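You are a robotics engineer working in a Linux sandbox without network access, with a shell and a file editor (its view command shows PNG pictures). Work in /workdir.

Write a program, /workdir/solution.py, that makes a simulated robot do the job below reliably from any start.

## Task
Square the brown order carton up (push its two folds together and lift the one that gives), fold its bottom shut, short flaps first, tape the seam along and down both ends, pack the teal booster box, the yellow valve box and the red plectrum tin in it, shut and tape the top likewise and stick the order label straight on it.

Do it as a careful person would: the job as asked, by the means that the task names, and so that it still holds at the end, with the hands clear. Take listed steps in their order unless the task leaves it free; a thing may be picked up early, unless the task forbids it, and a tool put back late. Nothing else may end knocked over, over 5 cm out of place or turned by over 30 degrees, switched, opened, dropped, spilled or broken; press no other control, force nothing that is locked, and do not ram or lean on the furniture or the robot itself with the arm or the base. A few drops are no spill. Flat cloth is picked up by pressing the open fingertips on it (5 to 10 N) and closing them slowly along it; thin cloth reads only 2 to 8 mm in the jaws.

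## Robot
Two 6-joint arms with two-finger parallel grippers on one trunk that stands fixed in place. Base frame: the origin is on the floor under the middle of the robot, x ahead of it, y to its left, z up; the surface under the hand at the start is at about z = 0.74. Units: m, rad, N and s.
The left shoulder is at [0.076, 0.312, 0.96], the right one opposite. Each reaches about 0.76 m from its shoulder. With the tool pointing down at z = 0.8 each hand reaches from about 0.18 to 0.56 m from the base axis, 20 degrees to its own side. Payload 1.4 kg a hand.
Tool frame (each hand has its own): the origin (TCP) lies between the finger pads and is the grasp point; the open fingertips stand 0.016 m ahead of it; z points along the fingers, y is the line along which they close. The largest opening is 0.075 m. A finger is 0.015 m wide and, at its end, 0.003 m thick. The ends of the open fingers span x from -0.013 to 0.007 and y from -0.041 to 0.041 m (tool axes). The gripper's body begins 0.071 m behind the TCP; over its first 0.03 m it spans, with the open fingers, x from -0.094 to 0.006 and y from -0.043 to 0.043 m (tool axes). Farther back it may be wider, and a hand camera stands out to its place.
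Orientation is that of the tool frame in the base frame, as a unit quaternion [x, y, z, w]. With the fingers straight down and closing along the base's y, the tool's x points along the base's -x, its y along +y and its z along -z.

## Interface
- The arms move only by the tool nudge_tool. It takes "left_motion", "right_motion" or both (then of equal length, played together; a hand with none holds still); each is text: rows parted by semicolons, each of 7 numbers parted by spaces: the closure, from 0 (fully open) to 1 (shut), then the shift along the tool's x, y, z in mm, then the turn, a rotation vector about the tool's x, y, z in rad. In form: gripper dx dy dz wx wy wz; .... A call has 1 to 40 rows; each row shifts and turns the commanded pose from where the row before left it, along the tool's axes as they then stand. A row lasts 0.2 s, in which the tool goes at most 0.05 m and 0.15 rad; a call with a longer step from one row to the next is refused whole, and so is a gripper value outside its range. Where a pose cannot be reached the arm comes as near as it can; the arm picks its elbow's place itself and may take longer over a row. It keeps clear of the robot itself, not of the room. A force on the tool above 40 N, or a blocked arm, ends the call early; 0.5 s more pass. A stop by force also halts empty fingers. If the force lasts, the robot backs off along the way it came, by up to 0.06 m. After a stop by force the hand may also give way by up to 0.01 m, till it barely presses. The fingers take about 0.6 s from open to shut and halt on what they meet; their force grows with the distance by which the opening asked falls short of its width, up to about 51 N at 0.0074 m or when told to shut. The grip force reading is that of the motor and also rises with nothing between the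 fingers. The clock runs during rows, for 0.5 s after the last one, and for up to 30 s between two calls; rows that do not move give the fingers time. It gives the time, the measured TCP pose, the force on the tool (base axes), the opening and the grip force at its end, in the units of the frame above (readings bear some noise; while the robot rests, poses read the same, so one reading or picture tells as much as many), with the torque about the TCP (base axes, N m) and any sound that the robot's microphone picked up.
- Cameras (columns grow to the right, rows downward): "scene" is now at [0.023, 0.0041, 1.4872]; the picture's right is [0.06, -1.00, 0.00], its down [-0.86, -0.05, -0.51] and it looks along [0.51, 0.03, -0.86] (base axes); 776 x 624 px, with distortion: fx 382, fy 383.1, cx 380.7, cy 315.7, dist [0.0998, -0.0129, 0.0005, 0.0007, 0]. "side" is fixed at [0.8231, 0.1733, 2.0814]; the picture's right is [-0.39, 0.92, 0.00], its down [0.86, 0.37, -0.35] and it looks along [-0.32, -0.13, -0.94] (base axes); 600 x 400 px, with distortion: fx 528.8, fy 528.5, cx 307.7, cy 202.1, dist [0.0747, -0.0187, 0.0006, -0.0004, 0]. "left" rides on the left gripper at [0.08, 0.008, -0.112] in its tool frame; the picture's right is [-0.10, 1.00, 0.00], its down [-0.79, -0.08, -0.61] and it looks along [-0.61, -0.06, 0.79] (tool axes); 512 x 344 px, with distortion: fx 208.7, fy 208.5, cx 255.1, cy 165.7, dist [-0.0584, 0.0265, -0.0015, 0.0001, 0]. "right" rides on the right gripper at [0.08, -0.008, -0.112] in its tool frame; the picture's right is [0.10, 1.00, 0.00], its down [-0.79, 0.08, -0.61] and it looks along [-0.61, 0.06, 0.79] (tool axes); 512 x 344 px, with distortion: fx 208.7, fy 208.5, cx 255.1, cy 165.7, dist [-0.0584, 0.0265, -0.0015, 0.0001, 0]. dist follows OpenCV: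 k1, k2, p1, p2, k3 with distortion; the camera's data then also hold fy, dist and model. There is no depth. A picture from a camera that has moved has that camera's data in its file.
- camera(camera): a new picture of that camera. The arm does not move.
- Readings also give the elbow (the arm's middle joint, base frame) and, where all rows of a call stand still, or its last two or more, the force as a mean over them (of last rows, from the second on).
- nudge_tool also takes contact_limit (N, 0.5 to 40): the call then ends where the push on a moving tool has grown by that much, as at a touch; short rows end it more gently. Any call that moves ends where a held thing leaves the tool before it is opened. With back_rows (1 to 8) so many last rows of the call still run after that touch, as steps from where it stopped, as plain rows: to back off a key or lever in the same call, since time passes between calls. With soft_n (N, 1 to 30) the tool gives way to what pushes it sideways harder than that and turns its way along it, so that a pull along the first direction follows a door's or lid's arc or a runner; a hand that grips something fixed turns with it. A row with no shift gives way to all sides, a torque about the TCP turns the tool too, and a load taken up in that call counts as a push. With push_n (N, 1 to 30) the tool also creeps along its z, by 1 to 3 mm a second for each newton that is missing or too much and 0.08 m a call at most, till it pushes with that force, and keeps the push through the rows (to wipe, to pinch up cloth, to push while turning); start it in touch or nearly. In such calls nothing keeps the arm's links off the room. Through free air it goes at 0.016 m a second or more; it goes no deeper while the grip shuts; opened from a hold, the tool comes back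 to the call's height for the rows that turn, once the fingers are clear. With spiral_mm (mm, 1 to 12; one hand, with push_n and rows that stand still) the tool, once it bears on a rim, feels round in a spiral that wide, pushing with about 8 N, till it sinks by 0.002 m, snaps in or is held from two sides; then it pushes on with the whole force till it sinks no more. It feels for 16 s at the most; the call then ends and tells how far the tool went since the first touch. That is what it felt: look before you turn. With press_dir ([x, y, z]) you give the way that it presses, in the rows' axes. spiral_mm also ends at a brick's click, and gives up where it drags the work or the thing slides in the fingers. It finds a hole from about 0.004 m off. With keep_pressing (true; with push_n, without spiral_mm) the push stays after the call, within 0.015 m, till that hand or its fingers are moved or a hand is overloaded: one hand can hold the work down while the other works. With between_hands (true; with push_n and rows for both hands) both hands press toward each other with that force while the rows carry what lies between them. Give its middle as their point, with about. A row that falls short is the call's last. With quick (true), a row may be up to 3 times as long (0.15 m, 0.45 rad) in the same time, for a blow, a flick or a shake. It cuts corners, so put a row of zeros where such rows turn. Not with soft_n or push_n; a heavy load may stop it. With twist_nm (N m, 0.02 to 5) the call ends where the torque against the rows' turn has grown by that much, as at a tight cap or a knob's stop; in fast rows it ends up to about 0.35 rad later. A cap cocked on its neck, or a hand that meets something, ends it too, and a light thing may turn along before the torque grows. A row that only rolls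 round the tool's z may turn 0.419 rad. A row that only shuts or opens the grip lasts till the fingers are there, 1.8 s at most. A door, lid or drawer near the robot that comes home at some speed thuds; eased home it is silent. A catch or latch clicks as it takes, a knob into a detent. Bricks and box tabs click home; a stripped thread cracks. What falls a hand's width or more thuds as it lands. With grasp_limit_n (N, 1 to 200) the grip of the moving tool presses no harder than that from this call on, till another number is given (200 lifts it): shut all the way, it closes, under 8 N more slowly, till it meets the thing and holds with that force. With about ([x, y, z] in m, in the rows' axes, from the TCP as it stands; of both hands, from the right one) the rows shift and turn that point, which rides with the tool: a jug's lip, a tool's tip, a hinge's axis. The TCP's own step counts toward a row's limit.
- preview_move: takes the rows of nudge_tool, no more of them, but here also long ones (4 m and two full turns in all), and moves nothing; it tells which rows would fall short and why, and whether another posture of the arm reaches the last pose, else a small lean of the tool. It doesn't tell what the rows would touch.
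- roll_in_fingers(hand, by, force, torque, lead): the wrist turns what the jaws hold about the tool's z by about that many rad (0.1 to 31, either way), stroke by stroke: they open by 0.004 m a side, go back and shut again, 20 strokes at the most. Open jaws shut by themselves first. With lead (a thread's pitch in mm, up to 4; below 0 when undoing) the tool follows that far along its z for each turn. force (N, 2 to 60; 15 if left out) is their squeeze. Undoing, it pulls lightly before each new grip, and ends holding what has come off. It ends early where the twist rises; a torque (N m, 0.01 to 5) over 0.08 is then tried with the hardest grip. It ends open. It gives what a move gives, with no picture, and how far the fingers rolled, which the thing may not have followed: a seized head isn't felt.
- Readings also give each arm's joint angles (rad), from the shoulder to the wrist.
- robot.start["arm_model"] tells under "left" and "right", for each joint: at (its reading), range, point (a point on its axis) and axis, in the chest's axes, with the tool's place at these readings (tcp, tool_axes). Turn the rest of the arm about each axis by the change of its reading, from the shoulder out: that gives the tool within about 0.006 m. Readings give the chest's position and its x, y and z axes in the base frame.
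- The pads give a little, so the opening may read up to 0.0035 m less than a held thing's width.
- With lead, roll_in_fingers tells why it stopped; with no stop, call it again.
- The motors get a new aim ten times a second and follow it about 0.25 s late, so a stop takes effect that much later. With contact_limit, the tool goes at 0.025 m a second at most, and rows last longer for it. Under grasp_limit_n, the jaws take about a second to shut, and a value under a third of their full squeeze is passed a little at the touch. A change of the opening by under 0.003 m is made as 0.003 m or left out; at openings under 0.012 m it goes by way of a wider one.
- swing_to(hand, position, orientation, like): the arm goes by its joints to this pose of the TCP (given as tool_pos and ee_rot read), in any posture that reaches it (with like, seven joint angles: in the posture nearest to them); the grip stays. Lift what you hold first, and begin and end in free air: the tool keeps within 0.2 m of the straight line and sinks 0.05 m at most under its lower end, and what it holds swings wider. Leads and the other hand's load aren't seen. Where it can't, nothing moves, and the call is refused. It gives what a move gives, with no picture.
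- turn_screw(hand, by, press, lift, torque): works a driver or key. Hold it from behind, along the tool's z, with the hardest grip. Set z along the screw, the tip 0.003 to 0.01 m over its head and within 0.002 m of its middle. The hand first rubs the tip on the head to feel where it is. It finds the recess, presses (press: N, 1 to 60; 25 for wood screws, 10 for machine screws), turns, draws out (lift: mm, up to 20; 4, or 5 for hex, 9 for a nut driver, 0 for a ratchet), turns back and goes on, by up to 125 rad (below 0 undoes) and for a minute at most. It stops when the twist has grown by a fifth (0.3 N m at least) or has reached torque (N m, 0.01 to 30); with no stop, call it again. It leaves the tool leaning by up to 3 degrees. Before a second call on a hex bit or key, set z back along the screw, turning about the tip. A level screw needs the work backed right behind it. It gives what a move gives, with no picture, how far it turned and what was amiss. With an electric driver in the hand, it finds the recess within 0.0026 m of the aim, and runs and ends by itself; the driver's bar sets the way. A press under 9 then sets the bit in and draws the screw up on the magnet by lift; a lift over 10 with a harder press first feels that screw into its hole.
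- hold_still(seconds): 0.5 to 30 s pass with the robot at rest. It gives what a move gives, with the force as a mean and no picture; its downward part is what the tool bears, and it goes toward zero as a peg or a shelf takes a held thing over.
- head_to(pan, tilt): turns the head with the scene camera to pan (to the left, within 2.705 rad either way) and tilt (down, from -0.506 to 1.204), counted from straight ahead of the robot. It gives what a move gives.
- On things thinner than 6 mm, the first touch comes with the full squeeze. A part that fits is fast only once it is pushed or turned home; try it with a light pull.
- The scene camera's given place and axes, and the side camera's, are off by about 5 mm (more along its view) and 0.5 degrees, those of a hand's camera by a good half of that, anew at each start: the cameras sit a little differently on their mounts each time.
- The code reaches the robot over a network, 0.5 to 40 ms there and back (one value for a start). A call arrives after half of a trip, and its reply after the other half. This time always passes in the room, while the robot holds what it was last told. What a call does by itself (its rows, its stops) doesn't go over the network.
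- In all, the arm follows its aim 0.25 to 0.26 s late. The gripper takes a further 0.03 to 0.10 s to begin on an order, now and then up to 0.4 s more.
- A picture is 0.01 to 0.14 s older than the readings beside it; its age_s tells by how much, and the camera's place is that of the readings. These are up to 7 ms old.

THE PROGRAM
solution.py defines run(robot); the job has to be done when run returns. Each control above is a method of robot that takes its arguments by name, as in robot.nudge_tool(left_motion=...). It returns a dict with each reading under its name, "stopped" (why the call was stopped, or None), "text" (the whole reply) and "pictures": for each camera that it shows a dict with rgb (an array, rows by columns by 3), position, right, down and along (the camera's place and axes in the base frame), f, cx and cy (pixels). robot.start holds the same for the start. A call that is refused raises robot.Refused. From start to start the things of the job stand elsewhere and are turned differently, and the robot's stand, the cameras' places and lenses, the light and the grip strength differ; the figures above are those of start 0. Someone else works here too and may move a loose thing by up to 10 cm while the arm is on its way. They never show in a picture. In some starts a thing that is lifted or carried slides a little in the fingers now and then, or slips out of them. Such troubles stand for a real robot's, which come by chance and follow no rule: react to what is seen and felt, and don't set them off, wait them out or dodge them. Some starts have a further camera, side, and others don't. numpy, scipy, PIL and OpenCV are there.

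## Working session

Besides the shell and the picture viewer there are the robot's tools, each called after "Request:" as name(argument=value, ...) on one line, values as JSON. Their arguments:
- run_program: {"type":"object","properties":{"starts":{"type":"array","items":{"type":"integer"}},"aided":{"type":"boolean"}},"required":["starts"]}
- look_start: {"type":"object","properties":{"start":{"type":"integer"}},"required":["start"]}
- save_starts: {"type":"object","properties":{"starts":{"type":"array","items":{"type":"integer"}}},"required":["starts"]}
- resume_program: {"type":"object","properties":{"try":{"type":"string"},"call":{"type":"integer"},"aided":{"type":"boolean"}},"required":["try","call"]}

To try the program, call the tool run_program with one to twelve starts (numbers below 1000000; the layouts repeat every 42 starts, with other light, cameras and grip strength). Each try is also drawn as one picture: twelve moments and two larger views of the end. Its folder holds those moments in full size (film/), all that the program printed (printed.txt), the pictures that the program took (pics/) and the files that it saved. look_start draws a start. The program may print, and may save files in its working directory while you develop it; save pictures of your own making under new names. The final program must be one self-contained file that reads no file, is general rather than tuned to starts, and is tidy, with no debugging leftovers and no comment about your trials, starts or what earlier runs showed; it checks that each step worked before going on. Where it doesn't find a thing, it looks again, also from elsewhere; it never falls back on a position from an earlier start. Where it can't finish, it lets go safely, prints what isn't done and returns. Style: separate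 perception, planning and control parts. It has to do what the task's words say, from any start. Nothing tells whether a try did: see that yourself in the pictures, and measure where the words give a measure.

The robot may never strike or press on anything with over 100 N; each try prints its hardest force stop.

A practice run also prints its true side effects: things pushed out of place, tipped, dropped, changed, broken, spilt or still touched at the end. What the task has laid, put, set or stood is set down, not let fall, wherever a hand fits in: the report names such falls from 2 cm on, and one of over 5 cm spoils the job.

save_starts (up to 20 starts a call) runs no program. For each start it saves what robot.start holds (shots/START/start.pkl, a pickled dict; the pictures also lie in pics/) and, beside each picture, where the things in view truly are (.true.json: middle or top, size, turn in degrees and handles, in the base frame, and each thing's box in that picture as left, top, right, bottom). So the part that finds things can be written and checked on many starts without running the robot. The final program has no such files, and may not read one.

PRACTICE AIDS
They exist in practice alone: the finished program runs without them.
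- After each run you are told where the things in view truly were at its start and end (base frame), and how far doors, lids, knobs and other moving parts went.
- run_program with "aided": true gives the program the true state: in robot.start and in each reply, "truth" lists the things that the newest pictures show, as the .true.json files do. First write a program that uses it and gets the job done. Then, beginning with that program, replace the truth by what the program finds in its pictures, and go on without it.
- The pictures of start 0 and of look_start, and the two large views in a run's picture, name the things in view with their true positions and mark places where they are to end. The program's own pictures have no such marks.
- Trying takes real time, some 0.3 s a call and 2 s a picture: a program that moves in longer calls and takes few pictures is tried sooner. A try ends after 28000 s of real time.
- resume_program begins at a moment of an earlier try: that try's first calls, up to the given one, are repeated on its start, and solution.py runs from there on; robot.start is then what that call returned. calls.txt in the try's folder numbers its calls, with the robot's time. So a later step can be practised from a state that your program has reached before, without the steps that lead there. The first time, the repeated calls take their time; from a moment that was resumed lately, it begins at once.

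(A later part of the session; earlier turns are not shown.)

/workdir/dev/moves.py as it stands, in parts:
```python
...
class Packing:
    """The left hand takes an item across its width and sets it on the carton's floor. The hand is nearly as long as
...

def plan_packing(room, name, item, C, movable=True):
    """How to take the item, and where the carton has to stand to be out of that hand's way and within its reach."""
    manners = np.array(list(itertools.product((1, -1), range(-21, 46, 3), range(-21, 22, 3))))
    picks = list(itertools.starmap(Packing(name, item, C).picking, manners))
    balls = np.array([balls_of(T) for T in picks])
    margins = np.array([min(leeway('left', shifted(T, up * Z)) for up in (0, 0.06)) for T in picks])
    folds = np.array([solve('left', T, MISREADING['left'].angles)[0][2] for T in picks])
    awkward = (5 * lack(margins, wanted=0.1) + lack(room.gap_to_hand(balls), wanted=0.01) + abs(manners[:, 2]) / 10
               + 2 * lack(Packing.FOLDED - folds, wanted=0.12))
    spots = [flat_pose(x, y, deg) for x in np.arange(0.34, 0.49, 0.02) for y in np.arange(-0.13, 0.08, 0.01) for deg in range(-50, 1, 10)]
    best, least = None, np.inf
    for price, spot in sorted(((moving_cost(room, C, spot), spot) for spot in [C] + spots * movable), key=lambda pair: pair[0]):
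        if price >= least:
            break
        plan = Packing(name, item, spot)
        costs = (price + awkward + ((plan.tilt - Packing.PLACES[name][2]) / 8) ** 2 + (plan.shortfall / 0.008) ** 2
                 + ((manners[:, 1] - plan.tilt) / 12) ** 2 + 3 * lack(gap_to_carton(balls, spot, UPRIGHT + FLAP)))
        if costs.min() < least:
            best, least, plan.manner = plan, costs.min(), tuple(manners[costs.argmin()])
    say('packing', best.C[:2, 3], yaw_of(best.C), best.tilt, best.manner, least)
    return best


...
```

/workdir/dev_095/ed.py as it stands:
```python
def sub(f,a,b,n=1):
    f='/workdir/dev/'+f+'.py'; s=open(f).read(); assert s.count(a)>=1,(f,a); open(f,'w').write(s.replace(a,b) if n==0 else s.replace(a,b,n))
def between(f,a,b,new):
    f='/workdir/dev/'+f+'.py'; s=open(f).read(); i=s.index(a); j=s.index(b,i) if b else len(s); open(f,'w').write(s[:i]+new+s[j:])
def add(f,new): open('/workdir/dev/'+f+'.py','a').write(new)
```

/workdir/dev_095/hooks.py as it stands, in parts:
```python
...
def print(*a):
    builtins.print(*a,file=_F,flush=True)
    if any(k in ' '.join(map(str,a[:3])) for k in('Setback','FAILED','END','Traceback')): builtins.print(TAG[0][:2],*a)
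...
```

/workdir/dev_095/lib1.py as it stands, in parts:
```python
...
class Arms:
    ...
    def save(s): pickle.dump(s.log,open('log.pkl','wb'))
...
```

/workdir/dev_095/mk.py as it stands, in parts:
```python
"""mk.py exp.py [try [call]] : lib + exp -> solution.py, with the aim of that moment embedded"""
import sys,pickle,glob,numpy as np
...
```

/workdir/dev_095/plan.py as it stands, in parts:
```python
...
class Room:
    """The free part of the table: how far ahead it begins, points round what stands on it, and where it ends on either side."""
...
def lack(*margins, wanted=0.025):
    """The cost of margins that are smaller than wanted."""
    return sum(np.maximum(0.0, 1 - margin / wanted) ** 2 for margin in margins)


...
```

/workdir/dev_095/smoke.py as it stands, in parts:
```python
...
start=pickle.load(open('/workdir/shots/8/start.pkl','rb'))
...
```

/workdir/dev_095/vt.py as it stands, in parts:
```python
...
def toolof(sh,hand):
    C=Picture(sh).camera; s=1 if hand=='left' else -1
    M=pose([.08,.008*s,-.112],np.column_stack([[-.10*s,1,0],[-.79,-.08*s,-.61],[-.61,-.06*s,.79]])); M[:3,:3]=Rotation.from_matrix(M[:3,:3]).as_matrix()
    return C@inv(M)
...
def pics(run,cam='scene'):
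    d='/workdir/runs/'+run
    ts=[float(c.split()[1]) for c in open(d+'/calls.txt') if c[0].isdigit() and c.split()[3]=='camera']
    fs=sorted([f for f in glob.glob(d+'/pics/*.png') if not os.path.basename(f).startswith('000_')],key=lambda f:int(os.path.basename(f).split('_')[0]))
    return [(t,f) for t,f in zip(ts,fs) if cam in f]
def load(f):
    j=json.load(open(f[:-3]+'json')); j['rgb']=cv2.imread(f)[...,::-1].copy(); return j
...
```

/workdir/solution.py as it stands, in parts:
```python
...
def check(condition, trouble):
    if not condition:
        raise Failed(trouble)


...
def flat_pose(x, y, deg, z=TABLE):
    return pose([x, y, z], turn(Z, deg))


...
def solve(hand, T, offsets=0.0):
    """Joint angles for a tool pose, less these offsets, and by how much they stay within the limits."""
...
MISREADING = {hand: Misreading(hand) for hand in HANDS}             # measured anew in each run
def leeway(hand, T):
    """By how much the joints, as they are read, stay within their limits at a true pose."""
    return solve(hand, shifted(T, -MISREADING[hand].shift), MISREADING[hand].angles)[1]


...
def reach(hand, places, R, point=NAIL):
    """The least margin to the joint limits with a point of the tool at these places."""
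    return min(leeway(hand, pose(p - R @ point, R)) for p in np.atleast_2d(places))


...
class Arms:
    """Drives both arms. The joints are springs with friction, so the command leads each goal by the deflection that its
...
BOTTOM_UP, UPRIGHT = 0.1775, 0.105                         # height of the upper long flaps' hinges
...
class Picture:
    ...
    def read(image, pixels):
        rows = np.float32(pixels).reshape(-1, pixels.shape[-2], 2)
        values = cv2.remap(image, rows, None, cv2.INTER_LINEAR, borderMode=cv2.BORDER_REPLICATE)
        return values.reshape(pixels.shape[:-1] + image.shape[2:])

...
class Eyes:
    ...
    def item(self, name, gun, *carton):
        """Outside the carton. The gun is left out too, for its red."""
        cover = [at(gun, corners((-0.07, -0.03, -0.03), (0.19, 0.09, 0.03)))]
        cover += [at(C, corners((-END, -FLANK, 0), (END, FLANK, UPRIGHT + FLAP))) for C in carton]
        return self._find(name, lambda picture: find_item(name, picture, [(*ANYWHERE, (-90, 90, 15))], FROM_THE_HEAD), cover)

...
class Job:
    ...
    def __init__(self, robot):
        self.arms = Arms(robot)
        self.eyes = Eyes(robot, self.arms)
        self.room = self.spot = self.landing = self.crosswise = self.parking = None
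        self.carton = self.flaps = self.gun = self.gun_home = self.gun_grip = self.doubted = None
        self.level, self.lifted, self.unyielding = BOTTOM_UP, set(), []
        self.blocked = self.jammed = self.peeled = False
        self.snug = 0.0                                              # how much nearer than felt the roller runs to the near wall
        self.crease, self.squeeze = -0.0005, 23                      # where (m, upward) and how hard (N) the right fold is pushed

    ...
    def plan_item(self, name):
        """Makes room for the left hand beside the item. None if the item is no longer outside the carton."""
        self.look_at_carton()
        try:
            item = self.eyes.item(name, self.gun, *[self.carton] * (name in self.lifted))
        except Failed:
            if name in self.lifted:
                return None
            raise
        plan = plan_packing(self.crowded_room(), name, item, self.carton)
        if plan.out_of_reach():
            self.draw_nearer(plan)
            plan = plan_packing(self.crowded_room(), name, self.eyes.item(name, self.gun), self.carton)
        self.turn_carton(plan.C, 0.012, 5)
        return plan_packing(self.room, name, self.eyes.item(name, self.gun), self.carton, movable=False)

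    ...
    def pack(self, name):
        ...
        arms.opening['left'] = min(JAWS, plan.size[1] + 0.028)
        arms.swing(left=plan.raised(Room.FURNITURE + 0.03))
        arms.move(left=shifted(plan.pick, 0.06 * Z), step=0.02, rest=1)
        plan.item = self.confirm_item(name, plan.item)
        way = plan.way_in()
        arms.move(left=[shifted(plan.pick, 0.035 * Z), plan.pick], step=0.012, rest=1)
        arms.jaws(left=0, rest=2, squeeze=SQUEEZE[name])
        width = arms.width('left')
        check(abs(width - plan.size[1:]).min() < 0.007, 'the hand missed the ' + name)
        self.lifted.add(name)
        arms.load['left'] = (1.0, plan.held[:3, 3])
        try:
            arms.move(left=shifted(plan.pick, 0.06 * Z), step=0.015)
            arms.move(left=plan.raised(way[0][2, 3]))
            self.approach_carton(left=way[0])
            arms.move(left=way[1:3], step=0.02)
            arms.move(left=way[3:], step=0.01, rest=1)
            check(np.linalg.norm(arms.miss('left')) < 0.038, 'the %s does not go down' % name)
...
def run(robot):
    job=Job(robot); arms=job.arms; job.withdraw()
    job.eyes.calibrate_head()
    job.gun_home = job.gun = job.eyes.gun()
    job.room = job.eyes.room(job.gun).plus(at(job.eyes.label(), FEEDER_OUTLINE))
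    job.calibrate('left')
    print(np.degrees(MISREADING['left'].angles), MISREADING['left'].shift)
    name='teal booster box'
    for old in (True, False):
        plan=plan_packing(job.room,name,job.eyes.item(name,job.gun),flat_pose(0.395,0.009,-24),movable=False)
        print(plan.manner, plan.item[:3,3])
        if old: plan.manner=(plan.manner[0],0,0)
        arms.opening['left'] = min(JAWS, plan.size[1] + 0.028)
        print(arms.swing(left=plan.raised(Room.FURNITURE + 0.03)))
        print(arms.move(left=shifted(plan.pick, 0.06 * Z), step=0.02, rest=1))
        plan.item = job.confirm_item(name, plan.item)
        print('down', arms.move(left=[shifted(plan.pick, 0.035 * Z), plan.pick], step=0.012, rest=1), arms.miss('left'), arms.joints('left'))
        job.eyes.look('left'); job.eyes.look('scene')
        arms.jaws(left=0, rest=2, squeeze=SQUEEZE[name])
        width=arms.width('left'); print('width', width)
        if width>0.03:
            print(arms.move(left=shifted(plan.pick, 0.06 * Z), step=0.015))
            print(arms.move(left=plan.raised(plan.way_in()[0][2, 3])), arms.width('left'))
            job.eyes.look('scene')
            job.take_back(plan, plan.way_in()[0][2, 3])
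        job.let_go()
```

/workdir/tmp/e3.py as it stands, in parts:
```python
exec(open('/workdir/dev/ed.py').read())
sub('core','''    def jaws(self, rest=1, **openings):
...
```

View /workdir/runs/095_start1025/film.png

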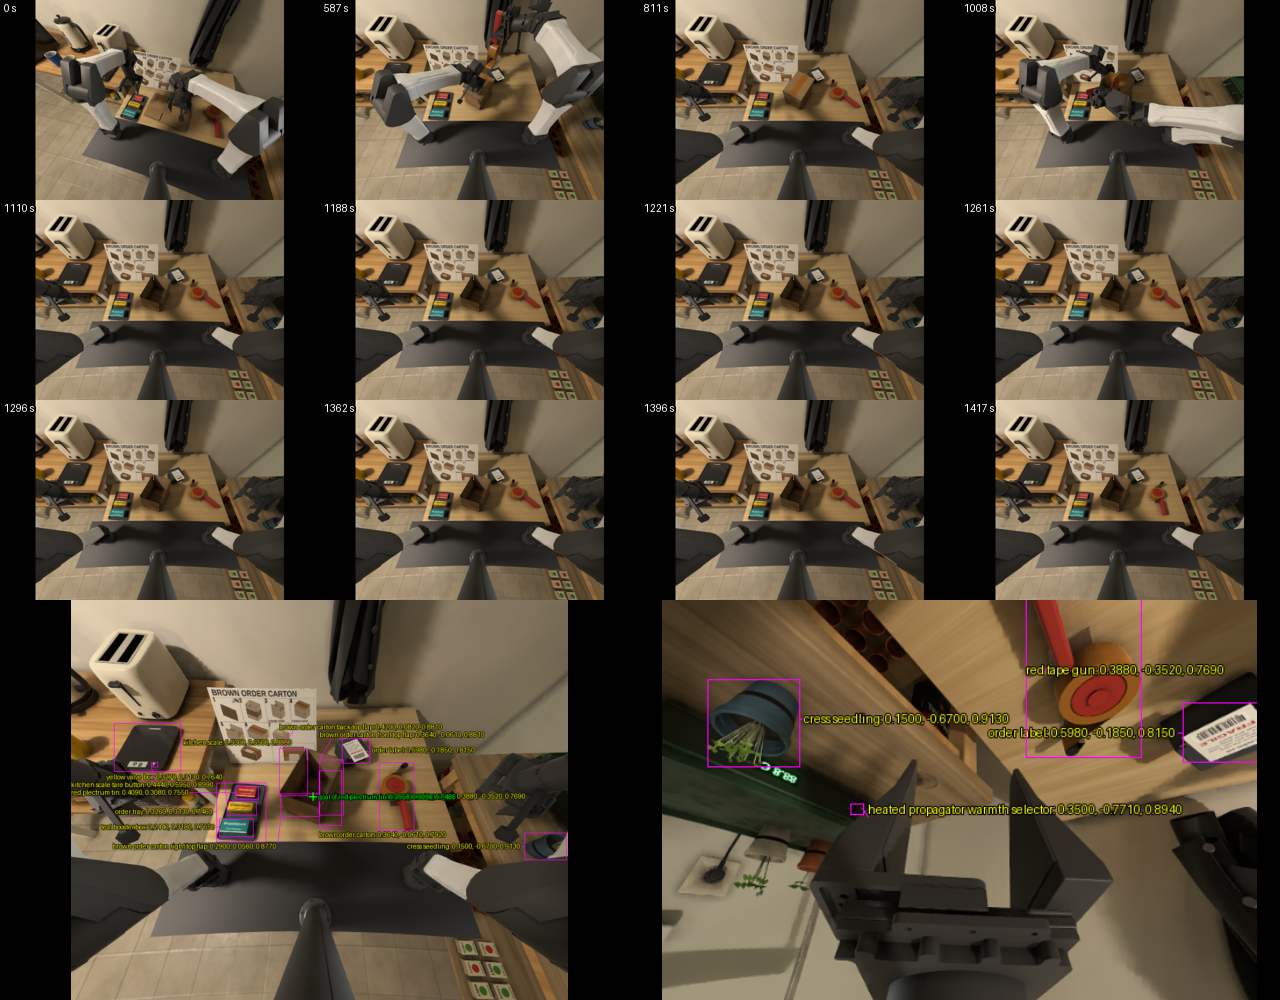

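```bash
cd /workdir; python3 - <<'E'
s=open('solution.py').read()
s=s.replace("    for old in (True, False):\n","    for manner in ((1,0,0),(1,0,-6),(1,0,-12)):\n").replace("        if old: plan.manner=(plan.manner[0],0,0)\n","        plan.manner=manner if plan.item[1,0]<0 else (-1,0,manner[2]); print(plan.manner, solve('left',plan.pick,MISREADING['left'].angles)[0])\n")
s=s.replace("        if width>0.03:\n","        if False:\n")
open('solution.py','w').write(s)
E
tail -28 solution.py
```

```text
def run(robot):
    job=Job(robot); arms=job.arms; job.withdraw()
    job.eyes.calibrate_head()
    job.gun_home = job.gun = job.eyes.gun()
    job.room = job.eyes.room(job.gun).plus(at(job.eyes.label(), FEEDER_OUTLINE))
    job.calibrate('left')
    print(np.degrees(MISREADING['left'].angles), MISREADING['left'].shift)
    name='teal booster box'
    for manner in ((1,0,0),(1,0,-6),(1,0,-12)):
        plan=plan_packing(job.room,name,job.eyes.item(name,job.gun),flat_pose(0.395,0.009,-24),movable=False)
        print(plan.manner, plan.item[:3,3])
        plan.manner=manner if plan.item[1,0]<0 else (-1,0,manner[2]); print(plan.manner, solve('left',plan.pick,MISREADING['left'].angles)[0])
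        arms.opening['left'] = min(JAWS, plan.size[1] + 0.028)
        print(arms.swing(left=plan.raised(Room.FURNITURE + 0.03)))
        print(arms.move(left=shifted(plan.pick, 0.06 * Z), step=0.02, rest=1))
        plan.item = job.confirm_item(name, plan.item)
        print('down', arms.move(left=[shifted(plan.pick, 0.035 * Z), plan.pick], step=0.012, rest=1), arms.miss('left'), arms.joints('left'))
        job.eyes.look('left'); job.eyes.look('scene')
        arms.jaws(left=0, rest=2, squeeze=SQUEEZE[name])
        width=arms.width('left'); print('width', width)
        if False:
            print(arms.move(left=shifted(plan.pick, 0.06 * Z), step=0.015))
            print(arms.move(left=plan.raised(plan.way_in()[0][2, 3])), arms.width('left'))
            job.eyes.look('scene')
            job.take_back(plan, plan.way_in()[0][2, 3])
        job.let_go()
```

Request:
run_program(starts=[1025])

```text
start 1025: the program ran to its end; ended at 137 s after 98 calls; force stops 0; side effects: none; picture: runs/098_start1025/film.png
truly, at the start (base frame, m): brown order carton middle [0.381, 0.087, 0.742], turned -98.0 degrees; teal booster box middle [0.244, 0.318, 0.765], turned -94.0 degrees; brown order carton inside top [0.337, 0.093, 0.818], turned -98.0 degrees; yellow valve box middle [0.327, 0.313, 0.764], turned -94.0 degrees; red plectrum tin middle [0.409, 0.308, 0.755], turned -94.0 degrees; order label middle [0.598, -0.185, 0.815], turned -65.0 degrees; brown order carton back bottom flap middle [0.272, -0.049, 0.751], turned to 0.0 degrees (shut 90.0, open 0.0); order tray middle [0.326, 0.313, 0.746], turned -94.0 degrees; brown order carton back wall middle [0.36, -0.061, 0.751], turned to 178.0 degrees (shut 90.0, open 0.0); brown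 order carton front bottom flap middle [0.293, 0.099, 0.742], turned to 0.0 degrees (shut 90.0, open 0.0); brown order carton left bottom flap middle [0.301, 0.133, 0.748], turned to 0.0 degrees (shut 90.0, open 0.0); brown order carton left wall middle [0.386, 0.122, 0.748], turned to 2.0 degrees (shut 90.0, open 0.0); brown order carton back top flap middle [0.448, -0.074, 0.751], turned to 0.0 degrees (shut 90.0, open 0.0); brown order carton left top flap middle [0.47, 0.11, 0.748], turned to 0.0 degrees (shut 90.0, open 0.0); brown order carton front top flap middle [0.469, 0.075, 0.742], turned to 0.0 degrees (shut 90.0, open 0.0); kitchen scale tare button middle [0.444, 0.595, 0.899], slid to -0.0 (shut 0.0, open 0.002)
truly, at the end (base frame, m): brown order carton middle [0.381, 0.087, 0.742], turned -98.0 degrees; teal booster box middle [0.24, 0.32, 0.765], turned -97.0 degrees; brown order carton inside top [0.337, 0.093, 0.818], turned -98.0 degrees; yellow valve box middle [0.327, 0.313, 0.764], turned -94.0 degrees; red plectrum tin middle [0.409, 0.308, 0.755], turned -94.0 degrees; order label middle [0.598, -0.185, 0.815], turned -65.0 degrees; cress seedling middle [0.15, -0.67, 0.913], turned 80.0 degrees; kitchen scale tare button middle [0.444, 0.595, 0.899], slid to -0.0 (shut 0.0, open 0.002); order tray middle [0.326, 0.313, 0.746], turned -94.0 degrees; red tape gun middle [0.396, -0.35, 0.769], turned 0.0 degrees; heated propagator warmth selector middle [0.35, -0.771, 0.894], turned to 0.0 degrees (shut 0.0, open 150.0); kitchen scale middle [0.53, 0.65, 0.889], turned -90.0 degrees; brown order carton left bottom flap middle [0.301, 0.133, 0.748], turned to 0.0 degrees (shut 90.0, open 0.0); brown order carton front bottom flap middle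 [0.293, 0.099, 0.742], turned to 0.0 degrees (shut 90.0, open 0.0); brown order carton left wall middle [0.386, 0.122, 0.748], turned to 2.0 degrees (shut 90.0, open 0.0)
truly, parts that move: brown order carton back bottom flap turns from 90 (shut) to 0 (open) degrees: 0 at the start, 0 to 0 on the way, 0 at the end; brown order carton back wall turns from 90 (shut) to 0 (open) degrees: 178 at the start, 178 to 178 on the way, 178 at the end; brown order carton front bottom flap turns from 90 (shut) to 0 (open) degrees: 0 at the start, 0 to 0 on the way, 0 at the end; brown order carton left bottom flap turns from 90 (shut) to 0 (open) degrees: 0 at the start, 0 to 0 on the way, 0 at the end; brown order carton left wall turns from 90 (shut) to 0 (open) degrees: 2 at the start, 2 to 2 on the way, 2 at the end; brown order carton back top flap turns from 90 (shut) to 0 (open) degrees: 0 at the start, 0 to 0 on the way, 0 at the end; brown order carton left top flap turns from 90 (shut) to 0 (open) degrees: 0 at the start, 0 to 0 on the way, 0 at the end; brown order carton front top flap turns from 90 (shut) to 0 (open) degrees: 0 at the start, 0 to 0 on the way, 0 at the end
[-0.64919924  0.25020583  0.20039084  1.92834732 -3.03932605  1.59312975] [ 0.01094151  0.00768713 -0.00260555]
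(np.int64(-1), np.int64(-3), np.int64(3)) [0.2445937  0.31980331 0.76498742]
(1, 0, 0) [ 0.29420196  0.05937662  2.68090386  0.35979177  1.62384257 -1.39680426]
True
True
down True [-0.00230704  0.00045874 -0.00024441] [ 0.35782364  0.01917494  2.70986032  0.38053457  1.62624383 -1.34266893]
width 0.0547
(np.int64(-1), np.int64(-6), np.int64(0)) [0.24338284 0.32037568 0.76497386]
(1, 0, -6) [ 0.27784275  0.14032851  2.59391994  0.469004    1.60592017 -1.42722552]
True
True
down True [-0.0021943  -0.0008478  -0.00041712] [ 0.33896427  0.1031964   2.62598795  0.47901329  1.59933429 -1.36966516]
width 0.056
(np.int64(1), np.int64(-3), np.int64(3)) [0.2418653  0.32000791 0.76498356]
(-1, 0, -12) [ 0.27015357  0.22533628  2.50708871  0.57470931  1.59214691 -1.44887656]
True
True
down True [-0.00183464 -0.00108071 -0.00011728] [ 0.32432152  0.18944033  2.54061702  0.57984551  1.57775799 -1.39790728]
width 0.058
```

```bash
cd /workdir; cat > tmp/t51.py <<'E'
exec(open('/workdir/dev/vt.py').read())
L=[l.split() for l in open('runs/098_start1025/calls.txt') if l[0].isdigit()]
print([(l[0],l[1],l[3][:4]) for l in L if 52<float(l[1])<85])
P=[x for x in pics('098_start1025','left') if x[0]>50]
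for t,f in P:
    T=toolof(load(f),'left'); print(t,f,T[:3,3].round(3),T[:3,2].round(2))
from PIL import Image
fs=['runs/095_start1025/pics/968_left.png','runs/095_start1025/pics/989_left.png',P[0][1],P[1][1]]
W=Image.new('RGB',(1024,688))
for i,f in enumerate(fs): W.paste(Image.open(f).convert('RGB'),(i%2*512,i//2*344))
W.save('tmp/a.png')
E
python3 tmp/t51.py; grep -n "^SQUEEZE" dev/*.py; grep -n "def _rows" -A16 dev/core.py; ls runs/095_start1025/pics | sort -n | awk -F_ '$1>955 && $1<992' | tr '\n' ' '
```

```text
[('39', '56.8', 'came'), ('40', '58.5', 'prev'), ('41', '65.6', 'nudg'), ('42', '65.6', 'prev'), ('43', '67.5', 'nudg'), ('44', '67.5', 'came'), ('45', '67.9', 'prev'), ('46', '69.8', 'nudg'), ('47', '69.8', 'came'), ('48', '69.8', 'came'), ('49', '69.9', 'prev'), ('50', '71.5', 'nudg'), ('51', '71.5', 'prev'), ('52', '72.9', 'nudg'), ('53', '72.9', 'prev'), ('54', '76.0', 'nudg'), ('55', '76.0', 'prev'), ('56', '76.7', 'nudg'), ('57', '76.8', 'prev'), ('58', '83.6', 'nudg'), ('59', '83.6', 'came')]
67.5 /workdir/runs/098_start1025/pics/051_left.png [0.244 0.287 0.846] [ 0.05  0.04 -1.  ]
69.8 /workdir/runs/098_start1025/pics/054_left.png [0.243 0.287 0.786] [ 0.05  0.04 -1.  ]
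94.4 /workdir/runs/098_start1025/pics/074_left.png [0.242 0.286 0.845] [-0.05  0.05 -1.  ]
96.6 /workdir/runs/098_start1025/pics/077_left.png [0.242 0.287 0.784] [-0.05  0.05 -1.  ]
120.7 /workdir/runs/098_start1025/pics/097_left.png [0.24  0.286 0.843] [-0.16  0.06 -0.99]
122.9 /workdir/runs/098_start1025/pics/100_left.png [0.24  0.286 0.783] [-0.16  0.06 -0.99]
dev/things.py:24:SQUEEZE = {'red plectrum tin': 200, 'teal booster box': 200, 'yellow valve box': 30}     # N at the most; the valve is fragile
367:    def _rows(self, ways):
368-        def row(hand, D):
369-            return ' '.join('%.5f' % v for v in (1 - self.opening[hand] / JAWS, *D[:3, 3] * 1000, *rotvec(D[:3, :3])))
370-
371-        return {h + '_motion': ';'.join(row(h, inv(A) @ B) for A, B in zip(way, way[1:41])) for h, way in ways.items()}
372-
373-    def _halt_where_short(self, ways):
374-        """The robot would silently change a command that it cannot follow, so a hand stops just before such a row."""
375-        halted = set()
376-        for _ in ways:
377-            text = self.robot.preview_move(**self._rows(ways))['text']
378-            found = re.findall(r'(left|right) hand would fall short: row (\d+)', text)
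379-            self.crossed |= 'the other arm' in text
380-            short = [(int(row), hand) for hand, row in found if hand in ways and hand not in halted]
381-            if not short:
382-                break
383-            row, hand = min(short)
958_scene.json 958_scene.png 959_scene.json 959_scene.png 960_scene.json 960_scene.png 961_scene.json 961_scene.png 962_scene.json 962_scene.png 963_scene.json 963_scene.png 968_left.json 968_left.png 981_scene.json 981_scene.png 982_scene.json 982_scene.png 983_scene.json 983_scene.png 984_scene.json 984_scene.png 989_left.json 989_left.png 
```

View /workdir/tmp/a.png

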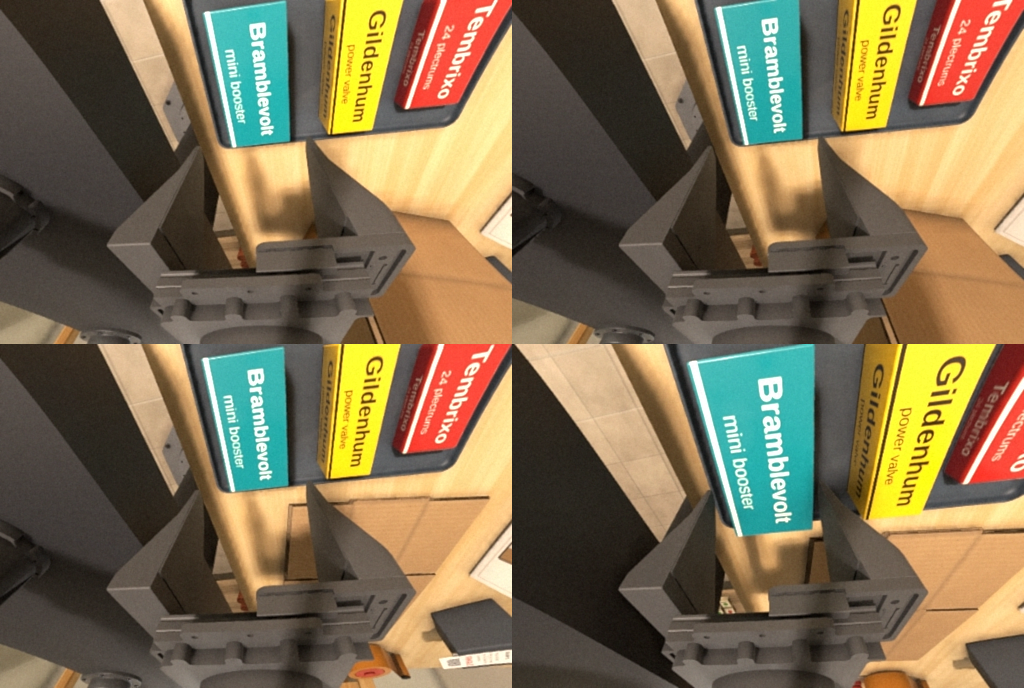

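```bash
cd /workdir; python3 - <<'E'
exec(open('/workdir/dev/ed.py').read())
sub('moves','''def plan_packing(room, name, item, C, movable=True):
    """How to take the item, and where the carton has to stand to be out of that hand's way and within its reach."""
''','''def plan_packing(room, name, item, C, movable=True, missed=()):
    """How to take the item, and where the carton has to stand to be out of that hand's way and within its reach.
    Picks like those that have missed it are avoided."""
''')
sub('moves',"""               + 2 * lack(Packing.FOLDED - folds, wanted=0.12))
""","""               + 2 * lack(Packing.FOLDED - folds, wanted=0.12)
               + 2 * lack(*(np.linalg.norm((np.array(picks) - T)[:, :3, :3], axis=(1, 2)) for T in missed), wanted=0.35))
""")
sub('steps',"self.eyes.item(name, self.gun), self.carton, movable=False)","self.eyes.item(name, self.gun), self.carton, movable=False, missed=self.missed)")
sub('steps',"""        check(abs(width - plan.size[1:]).min() < 0.007, 'the hand missed the ' + name)
""","""        held = abs(width - plan.size[1:]).min() < 0.007
        self.missed = [] if held else self.missed + [plan.pick]
        check(held, 'the hand missed the ' + name)
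""")
sub('steps',"self.level, self.lifted, self.unyielding = BOTTOM_UP, set(), []","self.level, self.lifted, self.unyielding, self.missed = BOTTOM_UP, set(), [], []")
E
cat > tmp/t52.py <<'E'
exec(open('/workdir/dev/vt.py').read())
def say(*a): pass
exec(open('/workdir/dev/eyes.py').read());exec(open('/workdir/dev/plan.py').read()); exec(open('/workdir/dev/moves.py').read())
st=pickle.load(open(glob.glob('/workdir/shots/*/start.pkl')[0],'rb'))
class R: start=st
Arms(R)
room=Room(0.2,np.array([[2.,2.]]),0.5,-0.6)
for name,item in (('teal booster box',flat_pose(0.244,0.32,-94.4,0.765)),('teal booster box',flat_pose(0.525,0.277,-84,0.765)),('red plectrum tin',flat_pose(0.45,0.3,-84,0.755))):
    missed=[]
    for k in range(5):
        p=plan_packing(room,name,item,flat_pose(0.395,0.009,-24),movable=False,missed=missed); missed.append(p.pick)
        print(name,[int(v) for v in p.manner],solve('left',p.pick)[0].round(2),round(leeway('left',p.pick),2))
E
python3 tmp/t52.py; python3 dev/fin.py && python3 dev/lint.py && python3 dev/smoke.py | tail -3; cp solution.py tmp/final_099.py
```

```text
teal booster box [-1, -3, 3] [-0.47  0.21  2.52  0.48  1.55  1.03] 0.53
teal booster box [-1, -9, 0] [-0.55  0.25  2.51  0.47  1.44  0.94] 0.54
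teal booster box [1, 0, -9] [ 0.26  0.2   2.54  0.56  1.54 -1.39] 0.51
teal booster box [-1, 6, 6] [-0.34  0.17  2.54  0.49  1.71  1.15] 0.52
teal booster box [-1, -3, 15] [-0.4   0.36  2.35  0.69  1.64  1.11] 0.71
teal booster box [1, 0, 0] [ 0.2   1.01  1.13  1.    1.57 -1.27] 0.36
teal booster box [-1, 0, 0] [-0.11  0.91  1.31  0.92  1.57  1.57] 0.49
teal booster box [1, -9, 0] [ 0.25  1.08  1.03  1.09  1.72 -1.21] 0.27
teal booster box [1, 9, 0] [ 0.14  0.95  1.21  0.94  1.42 -1.32] 0.44
teal booster box [-1, -9, 0] [-0.16  0.93  1.31  0.91  1.41  1.51] 0.53
red plectrum tin [1, 24, 0] [-0.13  0.7   1.77  0.68  1.15 -1.6 ] 0.46
red plectrum tin [-1, 24, 0] [0.13 0.75 1.68 0.82 1.98 1.82] 0.24
red plectrum tin [1, 33, 0] [-0.2   0.73  1.75  0.73  1.   -1.68] 0.38
red plectrum tin [-1, 33, 0] [0.19 0.81 1.6  0.92 2.12 1.92] 0.14
red plectrum tin [1, 15, 0] [-0.06  0.69  1.78  0.66  1.31 -1.52] 0.53
2490 lines; longest 151
unknown attrs set()
unused [] []
check: the hand has caught the feeder
The carton is packed, taped and labelled.
done 53
```

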